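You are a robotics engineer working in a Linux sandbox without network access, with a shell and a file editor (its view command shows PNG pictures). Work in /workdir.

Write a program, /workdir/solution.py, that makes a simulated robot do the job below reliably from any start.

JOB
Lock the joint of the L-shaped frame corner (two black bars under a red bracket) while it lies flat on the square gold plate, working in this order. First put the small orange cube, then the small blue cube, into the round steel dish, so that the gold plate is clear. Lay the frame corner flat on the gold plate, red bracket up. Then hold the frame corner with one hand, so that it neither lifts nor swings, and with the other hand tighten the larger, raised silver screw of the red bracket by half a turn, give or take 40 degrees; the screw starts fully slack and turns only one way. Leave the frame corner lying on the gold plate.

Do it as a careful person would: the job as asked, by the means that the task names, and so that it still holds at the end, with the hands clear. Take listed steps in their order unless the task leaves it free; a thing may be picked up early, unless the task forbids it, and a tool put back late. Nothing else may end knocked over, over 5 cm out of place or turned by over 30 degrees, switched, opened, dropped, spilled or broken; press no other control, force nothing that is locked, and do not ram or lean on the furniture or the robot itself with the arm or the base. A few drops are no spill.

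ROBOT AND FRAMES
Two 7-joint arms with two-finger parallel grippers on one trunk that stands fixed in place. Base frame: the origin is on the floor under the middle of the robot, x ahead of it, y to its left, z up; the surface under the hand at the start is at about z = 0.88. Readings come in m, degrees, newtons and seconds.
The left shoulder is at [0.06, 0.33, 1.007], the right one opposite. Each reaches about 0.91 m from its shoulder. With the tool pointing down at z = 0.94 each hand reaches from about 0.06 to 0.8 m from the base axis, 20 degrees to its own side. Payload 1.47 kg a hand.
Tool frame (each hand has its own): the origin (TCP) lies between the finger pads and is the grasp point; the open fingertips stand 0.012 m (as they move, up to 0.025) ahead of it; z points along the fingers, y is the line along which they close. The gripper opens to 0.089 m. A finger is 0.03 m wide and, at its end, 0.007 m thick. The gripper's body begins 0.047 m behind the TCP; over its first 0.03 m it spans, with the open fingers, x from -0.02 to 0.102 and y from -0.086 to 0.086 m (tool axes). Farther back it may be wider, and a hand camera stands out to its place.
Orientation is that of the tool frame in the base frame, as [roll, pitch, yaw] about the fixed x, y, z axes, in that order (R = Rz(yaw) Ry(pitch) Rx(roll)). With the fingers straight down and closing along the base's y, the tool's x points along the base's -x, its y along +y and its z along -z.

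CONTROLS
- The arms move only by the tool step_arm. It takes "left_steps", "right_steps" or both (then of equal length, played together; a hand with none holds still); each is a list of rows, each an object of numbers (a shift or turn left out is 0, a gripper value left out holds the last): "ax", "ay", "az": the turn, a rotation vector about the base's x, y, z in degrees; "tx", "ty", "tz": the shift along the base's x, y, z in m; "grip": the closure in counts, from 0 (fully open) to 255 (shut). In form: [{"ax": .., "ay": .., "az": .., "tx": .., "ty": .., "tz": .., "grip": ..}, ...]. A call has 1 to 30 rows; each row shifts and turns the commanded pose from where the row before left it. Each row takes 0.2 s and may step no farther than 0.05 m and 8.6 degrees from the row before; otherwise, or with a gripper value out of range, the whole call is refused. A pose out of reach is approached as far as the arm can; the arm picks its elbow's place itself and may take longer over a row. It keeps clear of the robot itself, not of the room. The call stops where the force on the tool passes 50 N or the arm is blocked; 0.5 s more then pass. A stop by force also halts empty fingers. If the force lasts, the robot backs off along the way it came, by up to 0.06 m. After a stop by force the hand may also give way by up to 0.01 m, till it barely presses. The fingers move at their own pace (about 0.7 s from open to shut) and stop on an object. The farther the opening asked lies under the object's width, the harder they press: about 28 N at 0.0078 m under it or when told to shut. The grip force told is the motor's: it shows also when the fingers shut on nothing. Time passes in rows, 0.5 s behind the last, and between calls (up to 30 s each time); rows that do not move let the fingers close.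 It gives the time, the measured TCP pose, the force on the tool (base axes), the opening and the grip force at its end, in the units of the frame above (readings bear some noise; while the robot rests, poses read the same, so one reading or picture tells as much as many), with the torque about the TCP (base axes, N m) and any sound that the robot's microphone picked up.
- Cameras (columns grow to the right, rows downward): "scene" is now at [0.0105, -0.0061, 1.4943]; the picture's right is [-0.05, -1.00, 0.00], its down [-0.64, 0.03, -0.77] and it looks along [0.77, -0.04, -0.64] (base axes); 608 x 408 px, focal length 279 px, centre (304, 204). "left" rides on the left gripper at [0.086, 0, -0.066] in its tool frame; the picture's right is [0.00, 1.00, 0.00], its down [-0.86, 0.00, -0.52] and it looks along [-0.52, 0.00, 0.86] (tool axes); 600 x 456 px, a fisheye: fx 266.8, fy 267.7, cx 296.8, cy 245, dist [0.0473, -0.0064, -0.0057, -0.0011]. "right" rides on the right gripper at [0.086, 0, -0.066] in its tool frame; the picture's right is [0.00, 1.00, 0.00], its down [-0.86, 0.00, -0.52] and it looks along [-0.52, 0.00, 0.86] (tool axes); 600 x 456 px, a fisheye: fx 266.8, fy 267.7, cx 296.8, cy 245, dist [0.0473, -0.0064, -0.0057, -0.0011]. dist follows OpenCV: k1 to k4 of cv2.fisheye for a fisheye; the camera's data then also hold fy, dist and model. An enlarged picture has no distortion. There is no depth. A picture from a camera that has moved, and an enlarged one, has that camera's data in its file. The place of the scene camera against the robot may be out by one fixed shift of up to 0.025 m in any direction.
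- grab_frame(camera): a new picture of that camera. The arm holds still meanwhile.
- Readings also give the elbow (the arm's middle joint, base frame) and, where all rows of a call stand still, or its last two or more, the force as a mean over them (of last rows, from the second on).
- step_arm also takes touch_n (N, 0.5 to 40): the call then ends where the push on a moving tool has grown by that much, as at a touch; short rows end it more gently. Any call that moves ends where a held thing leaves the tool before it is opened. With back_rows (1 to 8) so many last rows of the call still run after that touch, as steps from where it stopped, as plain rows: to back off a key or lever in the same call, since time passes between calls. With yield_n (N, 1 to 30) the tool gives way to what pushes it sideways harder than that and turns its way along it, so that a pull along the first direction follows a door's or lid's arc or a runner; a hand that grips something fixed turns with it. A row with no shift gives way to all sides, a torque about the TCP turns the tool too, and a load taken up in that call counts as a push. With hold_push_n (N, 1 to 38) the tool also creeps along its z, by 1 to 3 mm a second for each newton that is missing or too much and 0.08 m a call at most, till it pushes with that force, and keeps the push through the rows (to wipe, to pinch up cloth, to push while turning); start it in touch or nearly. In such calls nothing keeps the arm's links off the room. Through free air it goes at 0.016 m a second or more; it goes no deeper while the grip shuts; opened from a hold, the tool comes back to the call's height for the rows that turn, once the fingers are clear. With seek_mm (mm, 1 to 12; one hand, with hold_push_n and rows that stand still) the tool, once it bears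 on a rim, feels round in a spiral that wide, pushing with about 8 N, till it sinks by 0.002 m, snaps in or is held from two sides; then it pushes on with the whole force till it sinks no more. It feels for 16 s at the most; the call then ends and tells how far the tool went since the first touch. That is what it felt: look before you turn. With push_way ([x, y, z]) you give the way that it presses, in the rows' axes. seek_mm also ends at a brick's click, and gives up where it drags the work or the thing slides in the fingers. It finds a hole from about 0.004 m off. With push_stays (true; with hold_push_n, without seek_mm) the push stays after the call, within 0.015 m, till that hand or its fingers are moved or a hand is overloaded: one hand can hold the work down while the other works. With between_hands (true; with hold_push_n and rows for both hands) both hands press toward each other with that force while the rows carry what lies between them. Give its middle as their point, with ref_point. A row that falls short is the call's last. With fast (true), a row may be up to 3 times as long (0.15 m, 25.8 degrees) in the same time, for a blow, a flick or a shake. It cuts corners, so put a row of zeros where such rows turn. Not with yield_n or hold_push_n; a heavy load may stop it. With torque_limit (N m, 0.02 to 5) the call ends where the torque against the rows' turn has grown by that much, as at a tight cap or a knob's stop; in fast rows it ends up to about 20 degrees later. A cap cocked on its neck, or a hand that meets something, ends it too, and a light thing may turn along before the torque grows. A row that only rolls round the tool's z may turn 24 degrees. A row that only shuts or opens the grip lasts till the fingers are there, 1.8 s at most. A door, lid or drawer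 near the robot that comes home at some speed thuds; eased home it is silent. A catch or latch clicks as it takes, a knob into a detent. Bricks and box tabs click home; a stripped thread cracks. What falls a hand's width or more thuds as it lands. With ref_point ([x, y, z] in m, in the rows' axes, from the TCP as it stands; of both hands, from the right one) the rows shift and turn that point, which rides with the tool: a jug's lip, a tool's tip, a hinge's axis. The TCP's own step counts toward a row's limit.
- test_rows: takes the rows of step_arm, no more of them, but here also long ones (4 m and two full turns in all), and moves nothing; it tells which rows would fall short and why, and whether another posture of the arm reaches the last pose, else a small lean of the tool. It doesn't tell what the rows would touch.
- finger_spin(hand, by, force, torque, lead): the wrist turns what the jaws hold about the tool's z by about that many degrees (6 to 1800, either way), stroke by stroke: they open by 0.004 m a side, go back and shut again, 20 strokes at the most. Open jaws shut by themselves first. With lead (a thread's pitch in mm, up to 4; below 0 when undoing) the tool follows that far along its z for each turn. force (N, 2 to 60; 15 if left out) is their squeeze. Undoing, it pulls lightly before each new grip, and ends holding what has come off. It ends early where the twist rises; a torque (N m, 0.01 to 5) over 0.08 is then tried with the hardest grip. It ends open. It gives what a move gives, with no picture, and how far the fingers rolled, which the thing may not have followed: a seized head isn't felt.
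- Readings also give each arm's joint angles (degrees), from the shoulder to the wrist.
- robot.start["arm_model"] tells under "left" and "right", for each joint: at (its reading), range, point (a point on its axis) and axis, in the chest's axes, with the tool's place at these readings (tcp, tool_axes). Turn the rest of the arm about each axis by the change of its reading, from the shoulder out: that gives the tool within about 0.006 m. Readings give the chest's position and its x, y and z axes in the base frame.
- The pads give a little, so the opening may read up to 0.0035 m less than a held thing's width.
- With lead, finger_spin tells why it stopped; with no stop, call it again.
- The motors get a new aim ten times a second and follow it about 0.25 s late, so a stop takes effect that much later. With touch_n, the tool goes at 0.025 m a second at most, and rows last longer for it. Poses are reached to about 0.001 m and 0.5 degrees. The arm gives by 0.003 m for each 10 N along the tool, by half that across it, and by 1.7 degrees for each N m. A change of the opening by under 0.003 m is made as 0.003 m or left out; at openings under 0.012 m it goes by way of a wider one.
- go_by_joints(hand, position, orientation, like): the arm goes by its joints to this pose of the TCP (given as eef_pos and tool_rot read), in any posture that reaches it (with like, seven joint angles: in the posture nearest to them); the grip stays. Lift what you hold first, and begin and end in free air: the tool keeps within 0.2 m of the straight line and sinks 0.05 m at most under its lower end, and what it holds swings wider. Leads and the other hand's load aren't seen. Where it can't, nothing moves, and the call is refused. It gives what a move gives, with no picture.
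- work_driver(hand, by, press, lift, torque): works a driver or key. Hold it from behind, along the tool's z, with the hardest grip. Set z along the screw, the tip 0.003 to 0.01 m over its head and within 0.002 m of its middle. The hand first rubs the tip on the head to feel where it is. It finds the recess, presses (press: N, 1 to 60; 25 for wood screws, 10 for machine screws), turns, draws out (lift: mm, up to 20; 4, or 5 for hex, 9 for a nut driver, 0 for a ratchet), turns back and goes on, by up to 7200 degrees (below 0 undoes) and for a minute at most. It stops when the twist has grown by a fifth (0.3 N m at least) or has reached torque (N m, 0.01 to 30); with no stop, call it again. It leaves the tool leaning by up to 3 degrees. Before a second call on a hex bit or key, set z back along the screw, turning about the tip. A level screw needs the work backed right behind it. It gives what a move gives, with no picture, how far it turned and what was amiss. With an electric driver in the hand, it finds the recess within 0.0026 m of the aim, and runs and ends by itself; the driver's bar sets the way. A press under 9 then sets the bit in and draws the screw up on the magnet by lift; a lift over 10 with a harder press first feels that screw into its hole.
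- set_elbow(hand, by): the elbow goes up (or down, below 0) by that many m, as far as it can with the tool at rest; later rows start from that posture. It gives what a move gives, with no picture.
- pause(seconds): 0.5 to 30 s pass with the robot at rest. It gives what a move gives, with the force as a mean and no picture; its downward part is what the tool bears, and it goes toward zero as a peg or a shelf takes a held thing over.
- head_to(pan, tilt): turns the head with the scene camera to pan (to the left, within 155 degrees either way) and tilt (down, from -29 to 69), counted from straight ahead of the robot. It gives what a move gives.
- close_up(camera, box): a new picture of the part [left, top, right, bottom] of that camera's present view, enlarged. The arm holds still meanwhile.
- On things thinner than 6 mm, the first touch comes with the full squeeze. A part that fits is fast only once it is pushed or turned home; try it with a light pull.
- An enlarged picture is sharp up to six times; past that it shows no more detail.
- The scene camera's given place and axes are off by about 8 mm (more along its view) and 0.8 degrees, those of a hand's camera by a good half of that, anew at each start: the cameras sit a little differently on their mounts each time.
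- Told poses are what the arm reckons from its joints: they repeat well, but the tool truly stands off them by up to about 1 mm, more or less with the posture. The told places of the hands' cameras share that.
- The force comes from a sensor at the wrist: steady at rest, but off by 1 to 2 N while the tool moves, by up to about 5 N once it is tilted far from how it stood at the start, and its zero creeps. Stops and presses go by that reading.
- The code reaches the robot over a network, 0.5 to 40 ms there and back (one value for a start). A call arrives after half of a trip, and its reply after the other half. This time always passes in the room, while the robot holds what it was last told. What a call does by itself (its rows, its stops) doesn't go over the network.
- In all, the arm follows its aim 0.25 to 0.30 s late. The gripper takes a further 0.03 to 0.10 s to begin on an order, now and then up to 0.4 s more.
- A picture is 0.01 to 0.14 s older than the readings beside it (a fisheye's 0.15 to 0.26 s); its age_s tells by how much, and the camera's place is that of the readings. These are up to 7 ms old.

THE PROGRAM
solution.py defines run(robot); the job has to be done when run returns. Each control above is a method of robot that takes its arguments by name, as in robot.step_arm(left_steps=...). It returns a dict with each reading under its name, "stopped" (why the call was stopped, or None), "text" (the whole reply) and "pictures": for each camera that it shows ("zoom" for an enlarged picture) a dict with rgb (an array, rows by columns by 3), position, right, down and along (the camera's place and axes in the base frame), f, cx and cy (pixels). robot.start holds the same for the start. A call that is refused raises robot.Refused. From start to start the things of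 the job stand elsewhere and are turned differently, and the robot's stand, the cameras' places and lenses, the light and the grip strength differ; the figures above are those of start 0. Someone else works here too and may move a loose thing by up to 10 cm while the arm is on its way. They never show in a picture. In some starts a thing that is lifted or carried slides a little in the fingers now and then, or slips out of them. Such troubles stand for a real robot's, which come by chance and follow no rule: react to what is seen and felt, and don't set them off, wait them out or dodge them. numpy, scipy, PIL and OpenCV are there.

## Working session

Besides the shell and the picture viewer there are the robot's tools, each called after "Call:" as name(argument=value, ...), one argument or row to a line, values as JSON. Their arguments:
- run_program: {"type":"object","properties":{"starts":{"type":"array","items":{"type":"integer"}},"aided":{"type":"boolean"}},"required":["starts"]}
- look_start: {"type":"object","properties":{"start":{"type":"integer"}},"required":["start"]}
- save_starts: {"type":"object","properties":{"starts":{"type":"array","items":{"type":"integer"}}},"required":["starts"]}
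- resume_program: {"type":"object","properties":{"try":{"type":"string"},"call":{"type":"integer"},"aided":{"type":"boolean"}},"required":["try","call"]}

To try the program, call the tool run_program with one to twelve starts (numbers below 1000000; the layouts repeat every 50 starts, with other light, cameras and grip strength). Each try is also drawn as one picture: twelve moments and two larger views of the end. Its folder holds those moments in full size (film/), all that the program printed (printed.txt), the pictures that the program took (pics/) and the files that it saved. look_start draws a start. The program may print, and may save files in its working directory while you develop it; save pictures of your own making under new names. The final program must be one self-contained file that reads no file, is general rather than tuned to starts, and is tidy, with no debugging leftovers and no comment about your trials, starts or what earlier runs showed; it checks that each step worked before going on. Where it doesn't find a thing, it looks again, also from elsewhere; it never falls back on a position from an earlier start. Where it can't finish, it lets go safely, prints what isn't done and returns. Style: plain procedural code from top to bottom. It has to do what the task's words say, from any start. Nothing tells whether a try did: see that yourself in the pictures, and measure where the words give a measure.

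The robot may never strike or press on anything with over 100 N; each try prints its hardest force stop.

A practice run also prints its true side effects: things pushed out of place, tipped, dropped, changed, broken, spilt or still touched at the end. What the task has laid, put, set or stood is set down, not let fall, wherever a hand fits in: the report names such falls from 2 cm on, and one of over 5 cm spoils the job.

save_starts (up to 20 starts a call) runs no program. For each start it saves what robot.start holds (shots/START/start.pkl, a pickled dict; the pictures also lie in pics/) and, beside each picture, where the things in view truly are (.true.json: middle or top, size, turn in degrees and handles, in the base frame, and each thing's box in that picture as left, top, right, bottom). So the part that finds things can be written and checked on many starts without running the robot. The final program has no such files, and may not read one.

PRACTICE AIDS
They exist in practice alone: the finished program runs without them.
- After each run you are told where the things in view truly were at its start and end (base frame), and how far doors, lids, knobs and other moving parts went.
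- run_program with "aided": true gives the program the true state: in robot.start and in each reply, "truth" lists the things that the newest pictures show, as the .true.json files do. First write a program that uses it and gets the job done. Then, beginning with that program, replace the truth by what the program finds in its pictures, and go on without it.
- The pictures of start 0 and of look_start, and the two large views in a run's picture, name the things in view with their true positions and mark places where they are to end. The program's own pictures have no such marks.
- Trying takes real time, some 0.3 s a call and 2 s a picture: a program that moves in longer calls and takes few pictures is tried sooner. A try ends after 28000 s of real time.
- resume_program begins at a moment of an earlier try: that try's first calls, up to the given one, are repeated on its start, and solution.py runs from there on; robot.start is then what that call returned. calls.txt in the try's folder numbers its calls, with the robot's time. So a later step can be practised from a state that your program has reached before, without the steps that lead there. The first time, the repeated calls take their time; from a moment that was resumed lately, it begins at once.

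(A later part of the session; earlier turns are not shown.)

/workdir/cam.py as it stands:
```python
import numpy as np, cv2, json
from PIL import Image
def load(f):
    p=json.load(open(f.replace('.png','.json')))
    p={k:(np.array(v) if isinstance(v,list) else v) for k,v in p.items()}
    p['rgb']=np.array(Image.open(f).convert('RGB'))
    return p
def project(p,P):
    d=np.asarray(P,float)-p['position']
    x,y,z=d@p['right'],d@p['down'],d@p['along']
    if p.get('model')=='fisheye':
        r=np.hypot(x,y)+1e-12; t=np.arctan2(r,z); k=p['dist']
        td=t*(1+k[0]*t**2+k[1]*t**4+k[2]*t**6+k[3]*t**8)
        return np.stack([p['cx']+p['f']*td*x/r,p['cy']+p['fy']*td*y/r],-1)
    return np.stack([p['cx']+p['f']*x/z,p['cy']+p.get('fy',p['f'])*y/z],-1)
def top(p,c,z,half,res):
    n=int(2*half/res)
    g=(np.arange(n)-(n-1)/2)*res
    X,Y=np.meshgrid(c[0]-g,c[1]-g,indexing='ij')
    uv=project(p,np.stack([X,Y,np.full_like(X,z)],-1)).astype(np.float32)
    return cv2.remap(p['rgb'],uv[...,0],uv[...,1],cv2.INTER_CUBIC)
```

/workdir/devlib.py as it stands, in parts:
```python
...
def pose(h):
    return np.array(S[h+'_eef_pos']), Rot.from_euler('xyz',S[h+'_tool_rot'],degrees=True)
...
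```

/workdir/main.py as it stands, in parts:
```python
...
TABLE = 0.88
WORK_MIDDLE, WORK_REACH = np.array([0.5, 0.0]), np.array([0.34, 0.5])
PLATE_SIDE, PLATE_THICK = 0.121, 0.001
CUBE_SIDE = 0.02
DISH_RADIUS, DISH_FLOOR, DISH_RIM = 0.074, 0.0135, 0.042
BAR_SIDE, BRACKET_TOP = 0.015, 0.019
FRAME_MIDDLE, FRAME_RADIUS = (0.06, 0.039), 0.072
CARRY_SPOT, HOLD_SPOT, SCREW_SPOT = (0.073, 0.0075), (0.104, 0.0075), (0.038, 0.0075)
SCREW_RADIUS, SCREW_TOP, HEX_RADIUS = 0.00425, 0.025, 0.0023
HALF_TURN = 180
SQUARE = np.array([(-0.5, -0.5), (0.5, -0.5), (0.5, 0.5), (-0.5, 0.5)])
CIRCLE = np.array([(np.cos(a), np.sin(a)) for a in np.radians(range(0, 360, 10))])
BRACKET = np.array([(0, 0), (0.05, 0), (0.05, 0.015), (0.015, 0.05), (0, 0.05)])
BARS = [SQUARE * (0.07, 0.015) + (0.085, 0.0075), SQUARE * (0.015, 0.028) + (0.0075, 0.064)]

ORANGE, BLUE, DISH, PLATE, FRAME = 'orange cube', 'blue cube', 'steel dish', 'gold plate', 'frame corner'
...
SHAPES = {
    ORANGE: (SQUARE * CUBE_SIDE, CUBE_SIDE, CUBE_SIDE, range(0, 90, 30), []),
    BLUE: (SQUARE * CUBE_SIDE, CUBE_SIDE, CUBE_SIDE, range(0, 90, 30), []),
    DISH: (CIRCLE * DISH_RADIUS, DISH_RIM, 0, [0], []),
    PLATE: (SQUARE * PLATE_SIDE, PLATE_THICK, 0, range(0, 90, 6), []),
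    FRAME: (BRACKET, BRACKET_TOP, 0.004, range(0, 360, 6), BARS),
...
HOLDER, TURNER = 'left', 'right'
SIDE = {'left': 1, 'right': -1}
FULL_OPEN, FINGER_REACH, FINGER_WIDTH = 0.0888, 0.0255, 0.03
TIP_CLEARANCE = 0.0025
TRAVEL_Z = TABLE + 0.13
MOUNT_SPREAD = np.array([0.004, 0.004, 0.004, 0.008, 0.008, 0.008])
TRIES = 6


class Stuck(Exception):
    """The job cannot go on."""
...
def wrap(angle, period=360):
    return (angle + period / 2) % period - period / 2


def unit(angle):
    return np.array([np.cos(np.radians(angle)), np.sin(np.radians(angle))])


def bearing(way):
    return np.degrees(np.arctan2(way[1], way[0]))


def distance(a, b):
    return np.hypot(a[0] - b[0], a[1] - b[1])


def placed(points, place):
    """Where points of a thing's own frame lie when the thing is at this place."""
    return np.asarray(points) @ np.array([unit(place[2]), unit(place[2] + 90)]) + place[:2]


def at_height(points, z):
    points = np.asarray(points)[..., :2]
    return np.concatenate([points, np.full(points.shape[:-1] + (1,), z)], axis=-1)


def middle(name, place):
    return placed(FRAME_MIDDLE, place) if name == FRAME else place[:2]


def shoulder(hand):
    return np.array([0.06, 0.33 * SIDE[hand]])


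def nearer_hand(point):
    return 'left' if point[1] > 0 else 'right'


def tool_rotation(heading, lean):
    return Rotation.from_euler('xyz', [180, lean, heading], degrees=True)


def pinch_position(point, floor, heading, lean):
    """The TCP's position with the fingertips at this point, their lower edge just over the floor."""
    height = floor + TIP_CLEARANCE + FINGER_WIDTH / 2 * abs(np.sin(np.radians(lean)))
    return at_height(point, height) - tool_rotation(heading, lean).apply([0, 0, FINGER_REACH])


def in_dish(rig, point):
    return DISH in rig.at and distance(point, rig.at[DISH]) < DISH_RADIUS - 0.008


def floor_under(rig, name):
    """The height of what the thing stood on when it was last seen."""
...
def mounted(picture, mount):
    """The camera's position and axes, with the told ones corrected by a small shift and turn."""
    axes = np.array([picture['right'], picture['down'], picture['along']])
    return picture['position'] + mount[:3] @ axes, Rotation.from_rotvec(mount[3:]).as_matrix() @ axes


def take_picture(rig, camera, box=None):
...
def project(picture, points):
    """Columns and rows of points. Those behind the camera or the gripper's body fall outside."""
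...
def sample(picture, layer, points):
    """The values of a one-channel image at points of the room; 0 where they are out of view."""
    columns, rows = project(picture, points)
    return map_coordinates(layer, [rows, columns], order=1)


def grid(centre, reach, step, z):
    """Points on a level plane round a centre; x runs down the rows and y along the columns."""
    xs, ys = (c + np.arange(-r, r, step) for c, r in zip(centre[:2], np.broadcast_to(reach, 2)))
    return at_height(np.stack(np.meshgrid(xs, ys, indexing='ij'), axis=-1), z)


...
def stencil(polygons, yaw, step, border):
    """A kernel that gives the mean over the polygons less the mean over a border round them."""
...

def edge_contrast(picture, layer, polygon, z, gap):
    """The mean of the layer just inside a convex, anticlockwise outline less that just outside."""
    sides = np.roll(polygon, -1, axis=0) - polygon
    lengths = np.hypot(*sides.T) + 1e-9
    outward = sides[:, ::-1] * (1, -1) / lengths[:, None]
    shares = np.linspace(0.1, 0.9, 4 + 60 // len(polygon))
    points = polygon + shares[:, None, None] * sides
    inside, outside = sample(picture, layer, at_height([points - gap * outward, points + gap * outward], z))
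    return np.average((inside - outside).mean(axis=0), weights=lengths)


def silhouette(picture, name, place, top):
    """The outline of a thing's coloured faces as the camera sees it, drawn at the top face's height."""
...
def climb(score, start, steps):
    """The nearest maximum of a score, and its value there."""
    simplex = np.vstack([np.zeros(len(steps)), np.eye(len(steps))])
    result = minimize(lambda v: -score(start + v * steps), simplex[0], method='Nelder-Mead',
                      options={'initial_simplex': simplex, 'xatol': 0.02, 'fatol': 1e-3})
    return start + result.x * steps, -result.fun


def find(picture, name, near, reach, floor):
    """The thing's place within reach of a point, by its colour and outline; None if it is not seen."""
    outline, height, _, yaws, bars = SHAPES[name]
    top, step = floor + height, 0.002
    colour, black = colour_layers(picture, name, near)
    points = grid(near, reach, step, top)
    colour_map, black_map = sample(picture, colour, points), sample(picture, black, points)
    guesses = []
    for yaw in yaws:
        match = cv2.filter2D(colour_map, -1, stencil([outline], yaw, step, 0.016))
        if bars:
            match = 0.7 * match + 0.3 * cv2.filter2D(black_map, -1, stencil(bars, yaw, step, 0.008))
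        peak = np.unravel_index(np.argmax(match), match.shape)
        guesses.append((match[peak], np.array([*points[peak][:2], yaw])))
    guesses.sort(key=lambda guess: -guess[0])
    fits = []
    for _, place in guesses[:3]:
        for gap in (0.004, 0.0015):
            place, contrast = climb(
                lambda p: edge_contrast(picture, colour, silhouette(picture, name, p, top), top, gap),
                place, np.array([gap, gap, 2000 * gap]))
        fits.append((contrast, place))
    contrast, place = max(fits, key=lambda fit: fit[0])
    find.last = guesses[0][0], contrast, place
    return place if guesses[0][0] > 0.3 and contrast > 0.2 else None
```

```bash
cd /workdir; cut -c1-420 runs/008_start0/printed.txt | head -60
python3 - <<'EOF'
import json,pickle,numpy as np
from main import *
for s in range(20):
    d=pickle.load(open(f'shots/{s}/start.pkl','rb'))
    T={}
    for cam in ('scene','left','right'):
        T.update({t['name']:t for t in json.load(open(f'shots/{s}/pics/000_{cam}.true.json'))['things'] if 'centre' in t})
    f=T['frame corner']; c=T.get('spares case'); di=T['steel parts dish']; pl=T['gold build plate']
    o=np.array(f['centre'][:2])-placed(FRAME_MIDDLE,[0,0,f['yaw']])
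    g=placed(CARRY_SPOT,[*o,f['yaw']]); dd=np.nan
    if c:
        q=placed(g-np.array(c['centre'][:2]),[0,0,-c['yaw']]); dd=np.hypot(*np.maximum(np.abs(q)-np.array(c['size'][:2])/2,0))
    print(s,'frame',f['centre'][:2],f['yaw'],'g-case %.3f'%dd,'f-dish %.3f'%distance(f['centre'],di['centre']),'f-plate %.3f'%distance(f['centre'],pl['centre']),'dish',di['centre'][:2],'plate',pl['centre'][:2],'b %.0f'%bearing(g-shoulder('right')),'| L',np.round(d['left_eef_pos'],2),'R',np.round(d['right_eef_pos'],2))
EOF
```

```text
a right 4.8 [0.5011, -0.0993, 1.1006] [179.9, 0.1, 20.0] F [0.2, 0.2, 0.2] T [-0.03, 0.02, 0.0] w 0.0888 0.0 j [43.4, 4.7, -16.7, 89.6, 1.2, 86.0, 6.7] stop: 
far right 6.6 [0.6449, -0.1, 1.1001] [179.9, 0.0, 20.2] F [0.2, 0.0, 0.1] T [0.0, 0.02, 0.0] w 0.0888 0.1 j [25.3, 49.2, -17.3, 21.9, 13.7, 109.7, -1.7] stop: 
None
que: [0.0, 0.02, 0.0]
right_gripper_width: 0.0888
right_grasp_force: 0.1
right_joint angles: [25.3, 49.2, -17.3, 21.9, 13.7, 109.7, -1.7]
right_elbow: [0.2972, -0.2348, 1.161]
right hand out of reach, approached as far as the arm can: row 5 (row 5: the arm is stretched; short by 0.031 m and 0.0 degrees)
right joints allow a turn about the tool's z of: [180.0, -180.0]
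chest position: [0.0, -0.0001, 1.007]
chest axes: [[1.0, 0.0, 0.0], [0.0, 1.0, 0.0], [0.0, 0.0, 1.0]]
head pan, tilt: [-3.1, 39.6]
['stopped', 'text', 'time_s', 'left_eef_pos', 'left_tool_rot', 'left_wrist_force', 'left_torque', 'left_gripper_width', 'left_grasp_force', 'left_joint angles', 'left_elbow', 'right_eef_pos', 'right_tool_rot', 'right_wrist_force', 'right_torque', 'right_gripper_width', 'right_grasp_force', 'right_joint angles', 'right_elbow', 'right hand out of reach, approached as far as the arm can', "right joints allow a turn abou
back right 8.8 [0.4349, -0.1001, 1.1002] [179.9, -0.2, 20.1] F [0.1, 0.5, 0.2] T [-0.07, 0.01, 0.01] w 0.0888 0.0 j [49.2, -7.8, -16.2, 103.2, -2.3, 84.0, 13.3] stop: 
None
_joint angles: [49.2, -7.8, -16.2, 103.2, -2.3, 84.0, 13.3]
right_elbow: [0.0781, -0.332, 1.3042]
right joints allow a turn about the tool's z of: [160.0, -190.0]
chest position: [0.0, -0.0001, 1.007]
chest axes: [[1.0, -0.0001, 0.0], [0.0001, 1.0, 0.0], [0.0, 0.0, 1.0]]
head pan, tilt: [-3.1, 39.6]
back right 10.2 [0.33, -0.0999, 1.1004] [179.9, -0.2, 20.1] F [0.3, 0.2, 0.2] T [-0.03, 0.05, 0.0] w 0.0888 0.1 j [50.9, -23.9, -8.0, 118.0, -3.4, 85.5, 23.7] stop: 
small right 10.9 [0.3301, -0.0999, 1.1002] [180.0, -0.1, 20.1] F [0.1, 0.1, 0.2] T [0.0, 0.01, -0.01] w 0.0888 0.0 j [50.9, -23.8, -8.0, 118.0, -3.3, 85.5, 23.7] stop: 
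small right 11.7 [0.3302, -0.0997, 1.0991] [179.9, -0.1, 20.1] F [0.3, 0.2, 0.1] T [-0.02, 0.04, 0.0] w 0.0888 0.0 j [50.9, -23.8, -8.0, 118.2, -3.3, 85.4, 23.7] stop: 
small right 12.5 [0.3302, -0.0996, 1.0982] [180.0, -0.1, 20.1] F [0.2, 0.2, 0.0] T [-0.03, 0.02, 0.0] w 0.0888 0.1 j [50.8, -23.9, -8.0, 118.4, -3.3, 85.2, 23.7] stop: 
twist right 19.3 [0.3305, -0.0999, 1.098] [-179.8, -0.1, 148.3] F [0.0, 0.3, 0.2] T [-0.04, 0.01, -0.01] w 0.0888 0.1 j [-99.8, -96.3, 23.4, 106.7, 67.9, 154.9, 175.1] stop: 
None
.01]
right_gripper_width: 0.0888
right_grasp_force: 0.1
right_joint angles: [-99.8, -96.3, 23.4, 106.7, 67.9, 154.9, 175.1]
right_elbow: [0.1311, -0.0409, 1.0228]
right hand out of reach, approached as far as the arm can: row 30 (row 30: the arm would meet the robot's body; short by 0.0 m and 8.0 degrees)
right joints allow a turn about the tool's z of: [0.0, -360.0]
chest position: [0.0, -0.0001, 1.007]
chest axes: [[1.0, 0.0, 0.0], [0.0, 1.0, 0.0], [0.0, 0.0, 1.0]]
head pan, tilt: [-3.1, 39.6]
untwist right 22.9 [0.3301, -0.0996, 1.0981] [179.9, -0.3, -91.8] F [0.1, 0.2, 0.3] T [-0.03, 0.01, 0.0] w 0.0888 0.0 j [-78.0, -83.8, 38.8, 109.9, 59.2, 133.8, 68.2] stop: 
None
right_joint angles: [-78.0, -83.8, 38.8, 109.9, 59.2, 133.8, 68.2]
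right_elbow: [0.032, -0.0428, 1.0789]
right joints allow a turn about the tool's z of: [120.0, -290.0]
chest position: [0.0, -0.0001, 1.007]
chest axes: [[1.0, 0.0, 0.0], [0.0, 1.0, 0.0], [0.0, 0.0, 1.0]]
head pan, tilt: [-3.1, 39.6]
{'stopped': None, 'text': 'every row is in reach', 'every row is in reach': '', 'truth': [{'name': 'orange test cube', 'centre': [0.47, 0.02, 0.891], 'size': [0.02, 0.02, 0.02], 'yaw': -90.0, 'tilt': 0, 'foot_top_z': [0.881, 0.901]}, {'name': 'steel parts dish', 'centre': [0.653, -0.011, 0.901], 'size': [0.15, 0.146, 0.042], 'yaw': 167.0, 'tilt': 0, 'foot_top_z': [0.88, 0.922]}, {'name': 'blue test cube', 'centre': [
{'stopped': None, 'text': 'right hand would fall short: row 1 (row 1: the arm is stretched; short by 0.286 m and 0.0 degrees; no clear posture reaches the last pose from here)', 'right hand would fall short': 'row 1 (row 1: the arm is stretched; short by 0.286 m and 0.0 degrees; no clear posture reaches the last pose from here)', 'truth': [{'name': 'orange test cube', 'centre': [0.47, 0.02, 0.891], 'size': [0.02, 0.0
{'at': [67.03, -38.44, -24.73, 109.39, -15.67, 105.85, -137.14], 'range': [[-175.0, 175.0], [-116.0, 118.0], [-175.0, 175.0], [-3.0, 181.0], [-175.0, 175.0], [-95.0, 178.0], [-175.0, 175.0]], 'point': [[0.06, -0.33, 0.0], [0.06, -0.33, 0.0], [-0.0111, -0.4977, 0.2295], [0.0237, -0.4719, 0.2591], [0.2648, -0.2771, 0.4243], [0.2648, -0.2771, 0.4243], [0.3204, -0.2255, 0.3272]], 'axis': [[0.0, 0.0, 1.0], [-0.9207, 0.390
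0 frame [0.441, -0.29] 124.0 g-case 0.134 f-dish 0.350 f-plate 0.340 dish [0.653, -0.011] plate [0.45, 0.05] b 10 | L [0.37 0.13 1.19] R [ 0.32 -0.23  1.18]
1 frame [0.356, -0.202] -155.0 g-case 0.316 f-dish 0.292 f-plate 0.223 dish [0.621, -0.079] plate [0.45, 0.0] b 29 | L [0.38 0.11 1.24] R [ 0.32 -0.23  1.15]
2 frame [0.28, -0.145] 26.0 g-case 0.302 f-dish 0.313 f-plate 0.188 dish [0.569, -0.026] plate [0.4, 0.0] b 33 | L [0.38 0.11 1.22] R [ 0.33 -0.2   1.2 ]
3 frame [0.503, -0.205] 89.0 g-case nan f-dish 0.198 f-plate 0.255 dish [0.642, -0.064] plate [0.5, 0.05] b 16 | L [0.38 0.1  1.21] R [ 0.36 -0.16  1.2 ]
4 frame [0.428, -0.234] 21.0 g-case nan f-dish 0.288 f-plate 0.235 dish [0.631, -0.03] plate [0.45, 0.0] b 10 | L [0.38 0.07 1.17] R [ 0.31 -0.24  1.22]
5 frame [0.38, -0.299] -169.0 g-case 0.211 f-dish 0.369 f-plate 0.356 dish [0.659, -0.057] plate [0.45, 0.05] b 11 | L [0.38 0.09 1.22] R [ 0.33 -0.21  1.17]
6 frame [0.323, 0.035] 99.0 g-case nan f-dish 0.364 f-plate 0.128 dish [0.668, 0.151] plate [0.45, 0.05] b 53 | L [0.36 0.16 1.22] R [ 0.38 -0.08  1.2 ]
7 frame [0.527, -0.114] 24.0 g-case nan f-dish 0.237 f-plate 0.166 dish [0.723, 0.02] plate [0.5, 0.05] b 21 | L [0.37 0.12 1.14] R [ 0.37 -0.14  1.17]
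8 frame [0.294, -0.251] 105.0 g-case 0.225 f-dish 0.425 f-plate 0.319 dish [0.572, 0.07] plate [0.4, 0.05] b 21 | L [0.38 0.08 1.19] R [ 0.32 -0.22  1.23]
9 frame [0.36, -0.262] 124.0 g-case nan f-dish 0.403 f-plate 0.277 dish [0.647, 0.021] plate [0.45, 0.0] b 17 | L [0.38 0.09 1.15] R [ 0.32 -0.22  1.18]
10 frame [0.385, -0.353] -113.0 g-case nan f-dish 0.392 f-plate 0.408 dish [0.594, -0.021] plate [0.45, 0.05] b -4 | L [0.38 0.08 1.23] R [ 0.32 -0.23  1.22]
11 frame [0.426, -0.15] -164.0 g-case nan f-dish 0.337 f-plate 0.261 dish [0.684, 0.067] plate [0.5, 0.1] b 31 | L [0.34 0.19 1.19] R [ 0.38 -0.1   1.19]
12 frame [0.492, -0.117] -20.0 g-case nan f-dish 0.278 f-plate 0.167 dish [0.699, 0.069] plate [0.5, 0.05] b 22 | L [0.35 0.18 1.21] R [ 0.35 -0.17  1.14]
13 frame [0.373, -0.086] -83.0 g-case nan f-dish 0.287 f-plate 0.153 dish [0.659, -0.069] plate [0.5, 0.0] b 39 | L [0.38 0.1  1.19] R [ 0.35 -0.18  1.18]
14 frame [0.611, -0.058] -13.0 g-case 0.113 f-dish 0.218 f-plate 0.194 dish [0.65, 0.156] plate [0.45, 0.05] b 23 | L [0.35 0.18 1.19] R [ 0.37 -0.14  1.13]
15 frame [0.308, 0.031] -91.0 g-case nan f-dish 0.305 f-plate 0.143 dish [0.611, 0.067] plate [0.45, 0.05] b 58 | L [0.32 0.22 1.23] R [ 0.38 -0.09  1.21]
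16 frame [0.343, -0.247] 34.0 g-case 0.163 f-dish 0.270 f-plate 0.302 dish [0.54, -0.062] plate [0.4, 0.05] b 12 | L [0.39 0.06 1.17] R [ 0.34 -0.2   1.14]
17 frame [0.472, -0.133] -177.0 g-case nan f-dish 0.307 f-plate 0.185 dish [0.674, 0.098] plate [0.5, 0.05] b 30 | L [0.37 0.14 1.24] R [ 0.37 -0.11  1.17]
18 frame [0.437, -0.218] 44.0 g-case nan f-dish 0.339 f-plate 0.268 dish [0.602, 0.078] plate [0.45, 0.05] b 14 | L [0.38 0.08 1.18] R [ 0.34 -0.2   1.21]
19 frame [0.355, -0.122] -18.0 g-case 0.307 f-dish 0.318 f-plate 0.155 dish [0.66, -0.031] plate [0.45, 0.0] b 30 | L [0.36 0.15 1.22] R [ 0.33 -0.2   1.14]
```

```bash
cd /workdir; python3 - <<'EOF'
s=open('main.py').read()
s=s.replace("""CIRCLE = np.array([(np.cos(a), np.sin(a)) for a in np.radians(range(0, 360, 10))])
""","""CIRCLE = np.array([(np.cos(a), np.sin(a)) for a in np.radians(range(0, 360, 10))])
HEXAGON = CIRCLE[::6]
""")
s+='''

def find_screw(picture, near, reach):
    """The middle of the screw's silver head and the yaw of its dark hexagon; None if it is not seen."""
    step, head, recess = 0.0002, CIRCLE * SCREW_RADIUS, HEXAGON * HEX_RADIUS
    silver = np.log(cv2.GaussianBlur(picture['rgb'].min(axis=-1).astype(np.float32), (0, 0), 1.5) + 10)
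    points = grid(near, reach + 0.006, step, SCREW_TOP)
    silver_map = sample(picture, silver, points)
    match = np.minimum(cv2.filter2D(silver_map, -1, stencil([head], 0, step, 0.001)),
                       -cv2.filter2D(silver_map, -1, stencil([recess], 0, step, 0.0012)))
    match[np.linalg.norm(points[..., :2] - near[:2], axis=-1) > reach] = -np.inf
    centre = points[np.unravel_index(np.argmax(match), match.shape)][:2]

    def fit(place):
        outer = edge_steps(picture, silver, placed(head, place), SCREW_TOP, step)
        inner = edge_steps(picture, silver, placed(recess, place), SCREW_TOP, 0.6 * step)
        return np.tanh(outer / 0.4).mean() + np.tanh(-inner / 0.4).mean()

    fits = [climb(fit, np.array([*centre, yaw]), np.array([2 * step, 2 * step, 8])) for yaw in (0, 20, 40)]
    place, quality = max(fits, key=lambda fit: fit[1])
    find_screw.last = match.max(), quality, quality - fit(place + (0, 0, 30)), place
    return place if quality > 0.8 else None
'''
s=s.replace('''def edge_contrast(picture, layer, polygon, z, gap):
    """The mean of the layer just inside a convex, anticlockwise outline less that just outside."""
    sides = np.roll(polygon, -1, axis=0) - polygon
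    lengths = np.hypot(*sides.T) + 1e-9
    outward = sides[:, ::-1] * (1, -1) / lengths[:, None]
    shares = np.linspace(0.1, 0.9, 4 + 60 // len(polygon))
    points = polygon + shares[:, None, None] * sides
    inside, outside = sample(picture, layer, at_height([points - gap * outward, points + gap * outward], z))
    return np.average((inside - outside).mean(axis=0), weights=lengths)
''','''def edge_steps(picture, layer, polygon, z, gap):
    """At even steps along an anticlockwise outline: the layer just inside it less that just outside."""
    sides = np.roll(polygon, -1, axis=0) - polygon
    lengths = np.hypot(*sides.T) + 1e-9
    ends = np.cumsum(lengths)
    along = (np.arange(180) + 0.5) / 180 * ends[-1]
    side = np.searchsorted(ends, along)
    way = sides[side] / lengths[side, None]
    points = polygon[side] + way * (along - ends[side] + lengths[side])[:, None]
    across = gap * way[:, ::-1] * (1, -1)
    inside, outside = sample(picture, layer, at_height([points - across, points + across], z))
    return inside - outside
''')
s=s.replace("lambda p: edge_contrast(picture, colour, silhouette(picture, name, p, top), top, gap),","lambda p: edge_steps(picture, colour, silhouette(picture, name, p, top), top, gap).mean(),")
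s=s.replace("SCREW_RADIUS, SCREW_TOP, HEX_RADIUS = 0.00425, 0.025, 0.0023","SCREW_RADIUS, SCREW_TOP, HEX_RADIUS = 0.00425, TABLE + PLATE_THICK + 0.025, 0.0023")
open('main.py','w').write(s)
EOF
cat > ts.py <<'EOF'
import glob,time
from main import *
from cam import load
np.set_printoptions(precision=4,suppress=True)
true=[0,0,0,0,0,37.7,79.4,79.4,79.4,79.4,115.8,159.7,159.7,159.7,None,159.7]
for f,t in zip(sorted(glob.glob('runs/007_start0/pics/*zoom.png')),true):
    if t is None: continue
    p=load(f); p['eye'],p['axes']=mounted(p,np.zeros(6))
    t0=time.time(); find_screw(p,np.array([0.472,0.081]),0.012); m,q,d,pl=find_screw.last
    print(f[-12:],'%.2f %.2f %.2f'%(m,q,d),pl[:2],'hex %.1f'%wrap(pl[2]+t,60),'%.2fs'%(time.time()-t0))
    find_screw(p,np.array([0.472,0.081])+[0.012,-0.012],0.008); print('      off: %.2f %.2f %.2f'%find_screw.last[:3])
EOF
python3 ts.py; head -3 runs/007_start0/printed.txt | cut -c1-300
```

```text
068_zoom.png 1.18 1.91 0.19 [0.4757 0.0823] hex -0.8 0.06s
      off: 0.16 0.37 0.05
072_zoom.png 0.47 1.63 0.20 [0.4755 0.0854] hex -0.9 0.05s
      off: 0.15 0.24 0.05
075_zoom.png 0.86 1.76 0.19 [0.4755 0.0785] hex -0.5 0.05s
      off: 0.13 0.33 0.04
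081_zoom.png 0.55 1.72 0.23 [0.4761 0.0854] hex -0.5 0.05s
      off: 0.06 0.17 0.05
084_zoom.png 0.75 1.61 0.23 [0.4757 0.086 ] hex -0.8 0.05s
      off: 0.35 0.29 0.09
088_zoom.png 0.81 1.70 0.26 [0.4769 0.082 ] hex -0.6 0.05s
      off: 0.45 0.36 0.02
091_zoom.png 0.89 1.80 0.22 [0.4755 0.0784] hex -0.3 0.05s
      off: 0.25 0.49 0.20
094_zoom.png 0.85 1.83 0.21 [0.4754 0.0779] hex -0.5 0.05s
      off: 0.21 0.36 0.04
098_zoom.png 0.58 1.72 0.25 [0.4768 0.0852] hex -0.5 0.05s
      off: 0.06 0.16 0.01
101_zoom.png 0.72 1.62 0.24 [0.4761 0.0859] hex -0.7 0.05s
      off: 0.23 0.21 0.07
104_zoom.png 1.05 1.55 0.22 [0.4772 0.082 ] hex 0.1 0.05s
      off: 0.55 0.43 0.06
108_zoom.png 1.16 1.77 0.21 [0.4749 0.0789] hex -0.1 0.05s
      off: 0.25 0.47 0.13
111_zoom.png 0.97 1.86 0.21 [0.4753 0.0784] hex -0.4 0.05s
      off: 0.23 0.37 0.08
114_zoom.png 0.70 1.78 0.22 [0.4755 0.0861] hex -0.0 0.05s
      off: 0.04 0.14 0.05
120_zoom.png 0.79 1.78 0.19 [0.4764 0.0819] hex 0.0 0.06s
      off: 0.10 0.15 0.07
[0.471 0.083 0.903]
hover right 71.1 [0.4704, 0.0828, 0.9446] [-179.6, -0.1, 0.2] F [0.0, 0.3, 0.0] T [-0.03, 0.01, 0.0] w 0.0304 0.1 j [42.3, 22.4, 3.4, 91.3, -1.2, 66.0, 45.7] stop: 
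{'name': 'frame corner', 'centre': [0.449, 0.052, 0.891], 'size': [0.12, 0.078, 0.019], 'yaw': 180.0, 'tilt': 0, 'foot_top_z': [0.881, 0.9]} {'name': 'frame corner screw', 'centre': [0.471, 0.083, 0.903], 'moves': 'turns', 'axis': [0.0, 0.0, -1.0], 'pivot': [0.471, 0.083, 0.901], 'now': 0.0, 'shut_o
```

```bash
cd /workdir; python3 - <<'EOF'
s=open('main.py').read()
s=s.replace('''FULL_OPEN, FINGER_REACH, FINGER_WIDTH = 0.0888, 0.0255, 0.03
TIP_CLEARANCE = 0.0025
TRAVEL_Z = TABLE + 0.13
MOUNT_SPREAD = np.array([0.004, 0.004, 0.004, 0.008, 0.008, 0.008])
TRIES = 6
''','''OTHER = {'left': 'right', 'right': 'left'}
FULL_OPEN, FINGER_REACH, FINGER_WIDTH = 0.0888, 0.0255, 0.03
WRIST_LENGTH, SHORTEST_ARM, LONGEST_ARM = 0.247, 0.25, 0.705
MOUNT_SPREAD = np.array([0.004, 0.004, 0.004, 0.008, 0.008, 0.008])

# The way of working
TRAVEL_Z, CUBE_CARRY, FRAME_CARRY = TABLE + 0.12, TABLE + DISH_RIM + 0.007, TABLE + 0.018
TIP_CLEARANCE, TOUCH_FORCE = 0.0025, 4
FAR_VIEW, NEAR_VIEW = (0.03, 0, 0.14), (0.005, 0, 0.095)  # where a thing is put in the tool's frame
HOLD_HEADING, HOLD_LEAN = -180, 35
SCREW_OPENING, STROKE, STROKE_PLAY = 0.018, 45, 6
TRIES = 6
''')
s=s.replace('''def shoulder(hand):
    return np.array([0.06, 0.33 * SIDE[hand]])


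def nearer_hand(point):
    return 'left' if point[1] > 0 else 'right'
''','''def shoulder(hand):
    return np.array([0.06, 0.33 * SIDE[hand], 1.007])


def outward(hand, point):
    """The heading that points from the hand's shoulder to a point."""
    return bearing(point[:2] - shoulder(hand)[:2])


def nearer_hand(point):
    return 'left' if point[1] > -0.02 else 'right'
''')
s=s.replace('''def in_dish(rig, point):''','''def strain(hand, point, heading, lean):
    """How far the arm is from being able to come down on a point from travel height; 0 if it can."""
    wrist = at_height(point, TRAVEL_Z) - tool_rotation(heading, lean).apply([0, 0, WRIST_LENGTH + FINGER_REACH])
    span = wrist + (0, 0, FINGER_REACH) - shoulder(hand)
    return max(0, np.linalg.norm(span) - LONGEST_ARM, SHORTEST_ARM - np.linalg.norm(span - (0, 0, 0.09)))


def easy_lean(hand, point, heading, leans):
    return min(leans, key=lambda lean: strain(hand, point, heading, lean))


def in_dish(rig, point):''')
s+='''

# ---------------------------------------------------------------- moving

def aim_at_reading(rig, hand):
    """Go on from the measured pose. The last joint tells which way the heading is wound."""
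    position, angles = np.array(rig.now[hand + '_eef_pos']), rig.now[hand + '_tool_rot']
    wound = outward(hand, position) + SIDE[hand] * rig.now[hand + '_joint angles'][6]
    rig.aim[hand] = SimpleNamespace(position=position, heading=wound + wrap(angles[2] - wound), lean=angles[1],
                                    rotation=Rotation.from_euler('xyz', angles, degrees=True))


def closure(width):
    return int(np.clip(255 * (1 - width / FULL_OPEN), 0, 255))


def move(rig, hand, position=None, heading=None, lean=None, width=None, step=0.035, **guard):
    """Go straight to a pose; what is left out stays. False if the hand is stopped or falls short."""
    start = rig.aim[hand]
    shift = np.zeros(3) if position is None else position - start.position
    turn = 0 if heading is None else heading - start.heading
    tilt = 0 if lean is None else lean - start.lean
    count = 1 + int(max(np.linalg.norm(shift) / step, np.hypot(turn, tilt) / 7.5))
    for first in range(0, count, 30):
        rows = []
        for share in np.arange(first + 1, min(first + 30, count) + 1) / count:
            aim = SimpleNamespace(position=start.position + share * shift, heading=start.heading + share * turn,
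                                  lean=start.lean + share * tilt)
            aim.rotation = tool_rotation(aim.heading, aim.lean)
            twist = (aim.rotation * rig.aim[hand].rotation.inv()).as_rotvec(degrees=True)
            rows.append(dict(zip(('tx', 'ty', 'tz', 'ax', 'ay', 'az'), np.r_[shift / count, twist].tolist())))
            rig.aim[hand] = aim
        if width is not None:
            rows[0]['grip'] = closure(width)
        rig.now.update(rig.robot.step_arm(**{hand + '_steps': rows}, **guard))
        astray = np.linalg.norm(rig.now[hand + '_eef_pos'] - rig.aim[hand].position) > 0.005
        if rig.now['stopped'] or 'out of reach' in rig.now['text'] or astray:
            aim_at_reading(rig, hand)
            return False
    return True


def rise(rig, hand):
    position = rig.aim[hand].position
    if position[2] < TRAVEL_Z - 0.005:
        move(rig, hand, at_height(position, TRAVEL_Z), step=0.02)


def travel(rig, hand, position, heading, lean):
    """Go to a pose with open fingers, staying above everything on the bench."""
    rise(rig, hand)
    return move(rig, hand, at_height(position, max(position[2], TRAVEL_Z)), heading, lean, FULL_OPEN)


def park(rig, hand):
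    position = np.array([0.28, 0.4 * SIDE[hand], 1.15])
    if distance(rig.aim[hand].position, position) > 0.01:
        travel(rig, hand, position, 0, 0)


def feel_down(rig, hand, position):
    """Go down slowly. False if something is touched on the way."""
    return move(rig, hand, position, step=0.003, touch_n=TOUCH_FORCE)


def set_fingers(rig, hand, width):
    rig.now.update(rig.robot.step_arm(**{hand + '_steps': [{'grip': closure(width)}]}))


def gripping(rig, hand):
    return rig.now[hand + '_grasp_force'] > 8


def holds(rig, hand, size):
    return gripping(rig, hand) and abs(rig.now[hand + '_gripper_width'] - size) < 0.0035


def let_go(rig, hand):
    if gripping(rig, hand):
        set_fingers(rig, hand, rig.now[hand + '_gripper_width'] + 0.014)
    rise(rig, hand)


# ---------------------------------------------------------------- looking

def survey(rig):
    """Find the things not yet known: with the head's camera, then with each hand's from high up."""
    for camera in ('scene', 'left', 'right'):
        for hand in SIDE:
            park(rig, hand)
        if camera in SIDE:
            travel(rig, camera, np.array([0.42, 0.08 * SIDE[camera], 1.2]), -160 * SIDE[camera], 0)
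        picture = take_picture(rig, camera)
        for name in SHAPES:
            place = None if name in rig.at else find(picture, name, WORK_MIDDLE, WORK_REACH, TABLE)
            if place is not None:
                rig.at[name] = place
        if len(rig.at) == len(SHAPES):
            return
    raise Stuck('cannot see the ' + ' or the '.join(name for name in SHAPES if name not in rig.at))


def see(rig, picture, name):
    """Update a thing's place from a picture. False if it is not seen near where it was."""
    place = find(picture, name, middle(name, rig.at[name]), 0.14, floor_under(rig, name))
    if place is not None:
        rig.at[name] = place
    return place is not None


def top_point(rig, name):
    outline, height = SHAPES[name][:2]
    return at_height(placed(outline.mean(axis=0), rig.at[name]), floor_under(rig, name) + height)


def look(rig, hand, name, heading, lean, view):
    """A picture from the hand's camera, taken with the thing at this point of the tool's frame."""
    travel(rig, hand, top_point(rig, name) - tool_rotation(heading, lean).apply(view), heading, lean)
    return take_picture(rig, hand)


def locate(rig, hand, name):
    """Find a thing from right above it. Where it is not seen, look from other sides, then survey anew."""
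    for side in (0, 50, 100, None, 0, 50, 100):
        if side is None:
            del rig.at[name]
            survey(rig)
            continue
        park(rig, OTHER[hand])
        for _ in range(3):
            expected = top_point(rig, name)
            # The plate glares unless it is seen from the robot's side.
            heading = (-180 * SIDE[hand] if name == PLATE else outward(hand, expected)) + side * SIDE[hand]
            lean = easy_lean(hand, expected, heading, (0, -20, 15))
            if not see(rig, look(rig, hand, name, heading, lean, FAR_VIEW), name):
                break
            if distance(expected, top_point(rig, name)) < 0.05:
                return
    raise Stuck('cannot find the ' + name)


def agreeing_mount(mount, sightings):
    """The camera mount that brings sightings of one point together, that point, and the worst miss."""
    def hits(trial):
        points = []
        for picture, point in sightings:
            eye, axes = mounted(picture, trial)
            ray = picture['axes'] @ (point - picture['eye']) @ axes
            points.append(eye[:2] + ray[:2] * (point[2] - eye[2]) / ray[2])
        return np.array(points)

    def misses(trial):
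        points = hits(trial)
        return (points - points.mean(axis=0)).ravel()

    fitted = least_squares(lambda m: np.r_[misses(m) / 0.0005, (m - mount) / MOUNT_SPREAD], mount, x_scale=0.001).x
    return fitted, hits(fitted).mean(axis=0), np.abs(misses(fitted)).max()


def gauge_camera(rig, hand):
    """Find how the hand's camera really sits, from views of the orange cube from several sides."""
    views = [(0, (0.03, 0, 0.2)), (-90, NEAR_VIEW), (90, NEAR_VIEW), (90, (0.09, 0, 0.1))]
    for _ in range(3):
        locate(rig, hand, ORANGE)
        sightings = []
        for side, view in views:
            heading = outward(hand, rig.at[ORANGE]) + side * SIDE[hand]
            picture = look(rig, hand, ORANGE, heading, 0, view)
            if see(rig, picture, ORANGE):
                sightings.append((picture, top_point(rig, ORANGE)))
        if len(sightings) == len(views):
            mount, _, miss = agreeing_mount(np.zeros(6), sightings)
            if miss < 0.002:
                rig.mount[hand] = mount
                return
    raise Stuck(f'the views from the {hand} hand do not agree')


def find_things(rig):
    rig.robot.head_to(pan=0, tilt=50)
    survey(rig)
    for hand in SIDE:
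        gauge_camera(rig, hand)


# ---------------------------------------------------------------- handling

def grip_size(name):
    return BAR_SIDE if name == FRAME else CUBE_SIDE


def take_hold(rig, hand, name, spot, heading, lean):
    """Look closely, go down and shut the fingers on a spot of the thing. True if they hold it."""
    expected = placed(spot, rig.at[name])
    if not see(rig, look(rig, hand, name, heading, min(lean, 0), NEAR_VIEW), name):
        return False
    point = placed(spot, rig.at[name])
    if distance(point, expected) > 0.01:
        return False
    heading += wrap(rig.at[name][2] - heading, 90)
    position = pinch_position(point, floor_under(rig, name), heading, lean)
    above = at_height(position, TRAVEL_Z)
    if move(rig, hand, above, heading, lean, grip_size(name) + 0.025) and feel_down(rig, hand, position):
        set_fingers(rig, hand, 0)
        if holds(rig, hand, grip_size(name)):
            return True
    let_go(rig, hand)
    return False


def carry(rig, hand, name, point, floor, heading):
    """Bring the held spot over a point, the thing's underside at this height. True if it is still held there."""
    old = rig.aim[hand]
    arrived = move(rig, hand, pinch_position(point, floor, heading, old.lean), heading, step=0.02)
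    new = rig.aim[hand]
    shifted = [*new.position[:2], new.heading - old.heading]
    rig.at[name] = np.array([*placed(rig.at[name][:2] - old.position[:2], shifted), rig.at[name][2] + shifted[2]])
    return arrived and holds(rig, hand, grip_size(name))


def lower(rig, hand):
    """Lower what the hand holds until it stands on something; gives the height of that."""
    aim = rig.aim[hand]
    lowest = pinch_position(aim.position, TABLE - 0.003, aim.heading, aim.lean)[2]
    if gripping(rig, hand) and rig.now[hand + '_gripper_width'] > 0.004:
        move(rig, hand, at_height(aim.position, lowest), step=0.002, touch_n=TOUCH_FORCE)
    return TABLE - 0.003 + rig.aim[hand].position[2] - lowest


# ---------------------------------------------------------------- the cubes

def cube_heading(rig, hand, name):
    """A heading square to the cube that keeps both fingers clear of its neighbours."""
    place, ahead = rig.at[name], outward(hand, rig.at[name])
    corners = np.vstack([placed(polygon, rig.at[other]) for other in SHAPES if other not in (name, PLATE)
                         for polygon in (SHAPES[other][0], *SHAPES[other][4])])

    def room(heading):
        fingers = placed([(0, 0.028), (0, -0.028)], [*place[:2], heading])
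        return min(0.035, np.linalg.norm(corners[:, None] - fingers, axis=-1).min())

    nearest = wrap(place[2] - ahead, 90)
    return max((ahead + nearest, ahead + nearest - np.copysign(90, nearest)), key=room)


def set_in_dish(rig, hand, name):
    """Take the held cube over the dish, look, and stand it on a free spot. False if that fails."""
    other, lean = BLUE if name == ORANGE else ORANGE, rig.aim[hand].lean
    for _ in range(3):
        expected, heading = rig.at[DISH][:2], outward(hand, rig.at[DISH])
        if not carry(rig, hand, name, expected - 0.04 * unit(heading), CUBE_CARRY, heading):
            return False
        picture = take_picture(rig, hand)
        if not see(rig, picture, DISH):
            return False
        if distance(rig.at[DISH], expected) > 0.02:
            continue
        see(rig, picture, other)
        spots = [rig.at[DISH][:2] + 0.025 * unit(heading + side) for side in (0, 180, 90, -90)]
        spot = max(spots, key=lambda s: min(0.045, distance(s, rig.at[other])) - strain(hand, s, heading, lean))
        if not carry(rig, hand, name, spot, CUBE_CARRY, heading):
            return False
        if lower(rig, hand) < TABLE + DISH_FLOOR + 0.012:
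            return True
        move(rig, hand, pinch_position(spot, CUBE_CARRY, heading, lean))
    return False


def put_in_dish(rig, name):
    for attempt in range(TRIES + 1):
        hand = nearer_hand(rig.at[DISH])
        locate(rig, hand, DISH)
        locate(rig, hand, name)
        if in_dish(rig, rig.at[name]):
            return
        ahead, heading = outward(hand, rig.at[DISH]), cube_heading(rig, hand, name)
        lean = easy_lean(hand, rig.at[DISH][:2] + 0.03 * unit(ahead), ahead, (-20, -30, -40))
        if attempt == TRIES or not take_hold(rig, hand, name, (0, 0), heading, lean):
            continue
        source, heading = rig.at[name][:2], rig.aim[hand].heading
        if not (carry(rig, hand, name, source, CUBE_CARRY, heading) and set_in_dish(rig, hand, name)):
            if holds(rig, hand, CUBE_SIDE):
                carry(rig, hand, name, source, CUBE_CARRY, heading)
            lower(rig, hand)
        let_go(rig, hand)
    raise Stuck(f'the {name} is not in the dish')


# ---------------------------------------------------------------- the frame corner

def goal_place(rig):
    """The frame corner's place in the middle of the plate, with its long bar toward the robot."""
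    yaw = 180 + np.clip(wrap(rig.at[PLATE][2], 90), -10, 10)
    return np.array([*(rig.at[PLATE][:2] - placed(FRAME_MIDDLE, [0, 0, yaw])), yaw])


def on_plate(rig, slack):
    return distance(middle(FRAME, rig.at[FRAME]), rig.at[PLATE]) < slack


def carry_to_plate(rig, hand):
    """Carry the held frame corner low over the bench and round the dish, and turn it where it has room."""
    goal, heading = goal_place(rig), rig.aim[hand].heading
    source, target = placed(CARRY_SPOT, rig.at[FRAME]), placed(CARRY_SPOT, goal)
    ahead = outward(hand, target)
    last_heading = ahead + wrap(heading + goal[2] - rig.at[FRAME][2] - ahead)
    way = [(source, heading)]
    for share in (1 / 3, 2 / 3, 1):
        from_dish = source + share * (target - source) - rig.at[DISH][:2]
        from_dish *= max(1, (DISH_RADIUS + FRAME_SWEEP) / np.hypot(*from_dish))
        way.append((rig.at[DISH][:2] + from_dish, heading))
    way += [(way[-1][0], last_heading), (target, last_heading)]
    for point, heading in way:
        if not carry(rig, hand, FRAME, point, FRAME_CARRY, heading):
            return


def lay_frame(rig, slack=0.008):
    for attempt in range(TRIES + 1):
        locate(rig, HOLDER, PLATE)
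        hand = nearer_hand(middle(FRAME, rig.at[FRAME]))
        locate(rig, hand, FRAME)
        place = rig.at[FRAME]
        if on_plate(rig, slack) and abs(wrap(place[2] - goal_place(rig)[2])) < 8:
            return
        point = placed(CARRY_SPOT, place)
        ahead = outward(hand, point)
        heading = ahead + wrap(place[2] + 180 - ahead)
        if abs(heading - ahead) > 125:
            heading = ahead + wrap(place[2] - ahead)
        lean = easy_lean(hand, point, heading, (-15, 0, -30))
        if attempt < TRIES and take_hold(rig, hand, FRAME, CARRY_SPOT, heading, lean):
            carry_to_plate(rig, hand)
            lower(rig, hand)
            let_go(rig, hand)
    raise Stuck('the frame corner does not lie in the middle of the plate')


# ---------------------------------------------------------------- the screw

def look_at_screw(rig, near, reach):
    """The screw's place in an enlarged picture from the turning hand, or None; and that picture."""
    whole = dict(rig.robot.start['pictures'][TURNER])
    column, row = project(view_from_here(rig, TURNER), at_height(near, SCREW_TOP))
    picture = take_picture(rig, TURNER, [int(column - 50), int(row - 50), int(column + 50), int(row + 50)])
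    return find_screw(picture, near, reach), picture
'''
open('main.py','w').write(s)
EOF
cat runs/007_start0/pics/067_right.json; echo; cat runs/007_start0/pics/068_zoom.json
```

```text
{"position": [0.5572, 0.0827, 1.0118], "right": [0.0043, -1.0, -0.0066], "down": [-0.8563, -0.007, 0.5163], "along": [-0.5163, 0.0035, -0.8563], "f": 266.8, "cx": 296.8, "cy": 245.0, "fy": 267.7, "dist": [0.0473, -0.0064, -0.0057, -0.0011], "model": "fisheye", "age_s": 0.235}
{"position": [0.5573, 0.0828, 1.012], "right": [0.0043, -1.0, -0.0068], "down": [-0.8564, -0.0072, 0.5162], "along": [-0.5163, 0.0036, -0.8564], "f": 1535.3, "cx": 304.5, "cy": 77.5, "age_s": 0.242}
```

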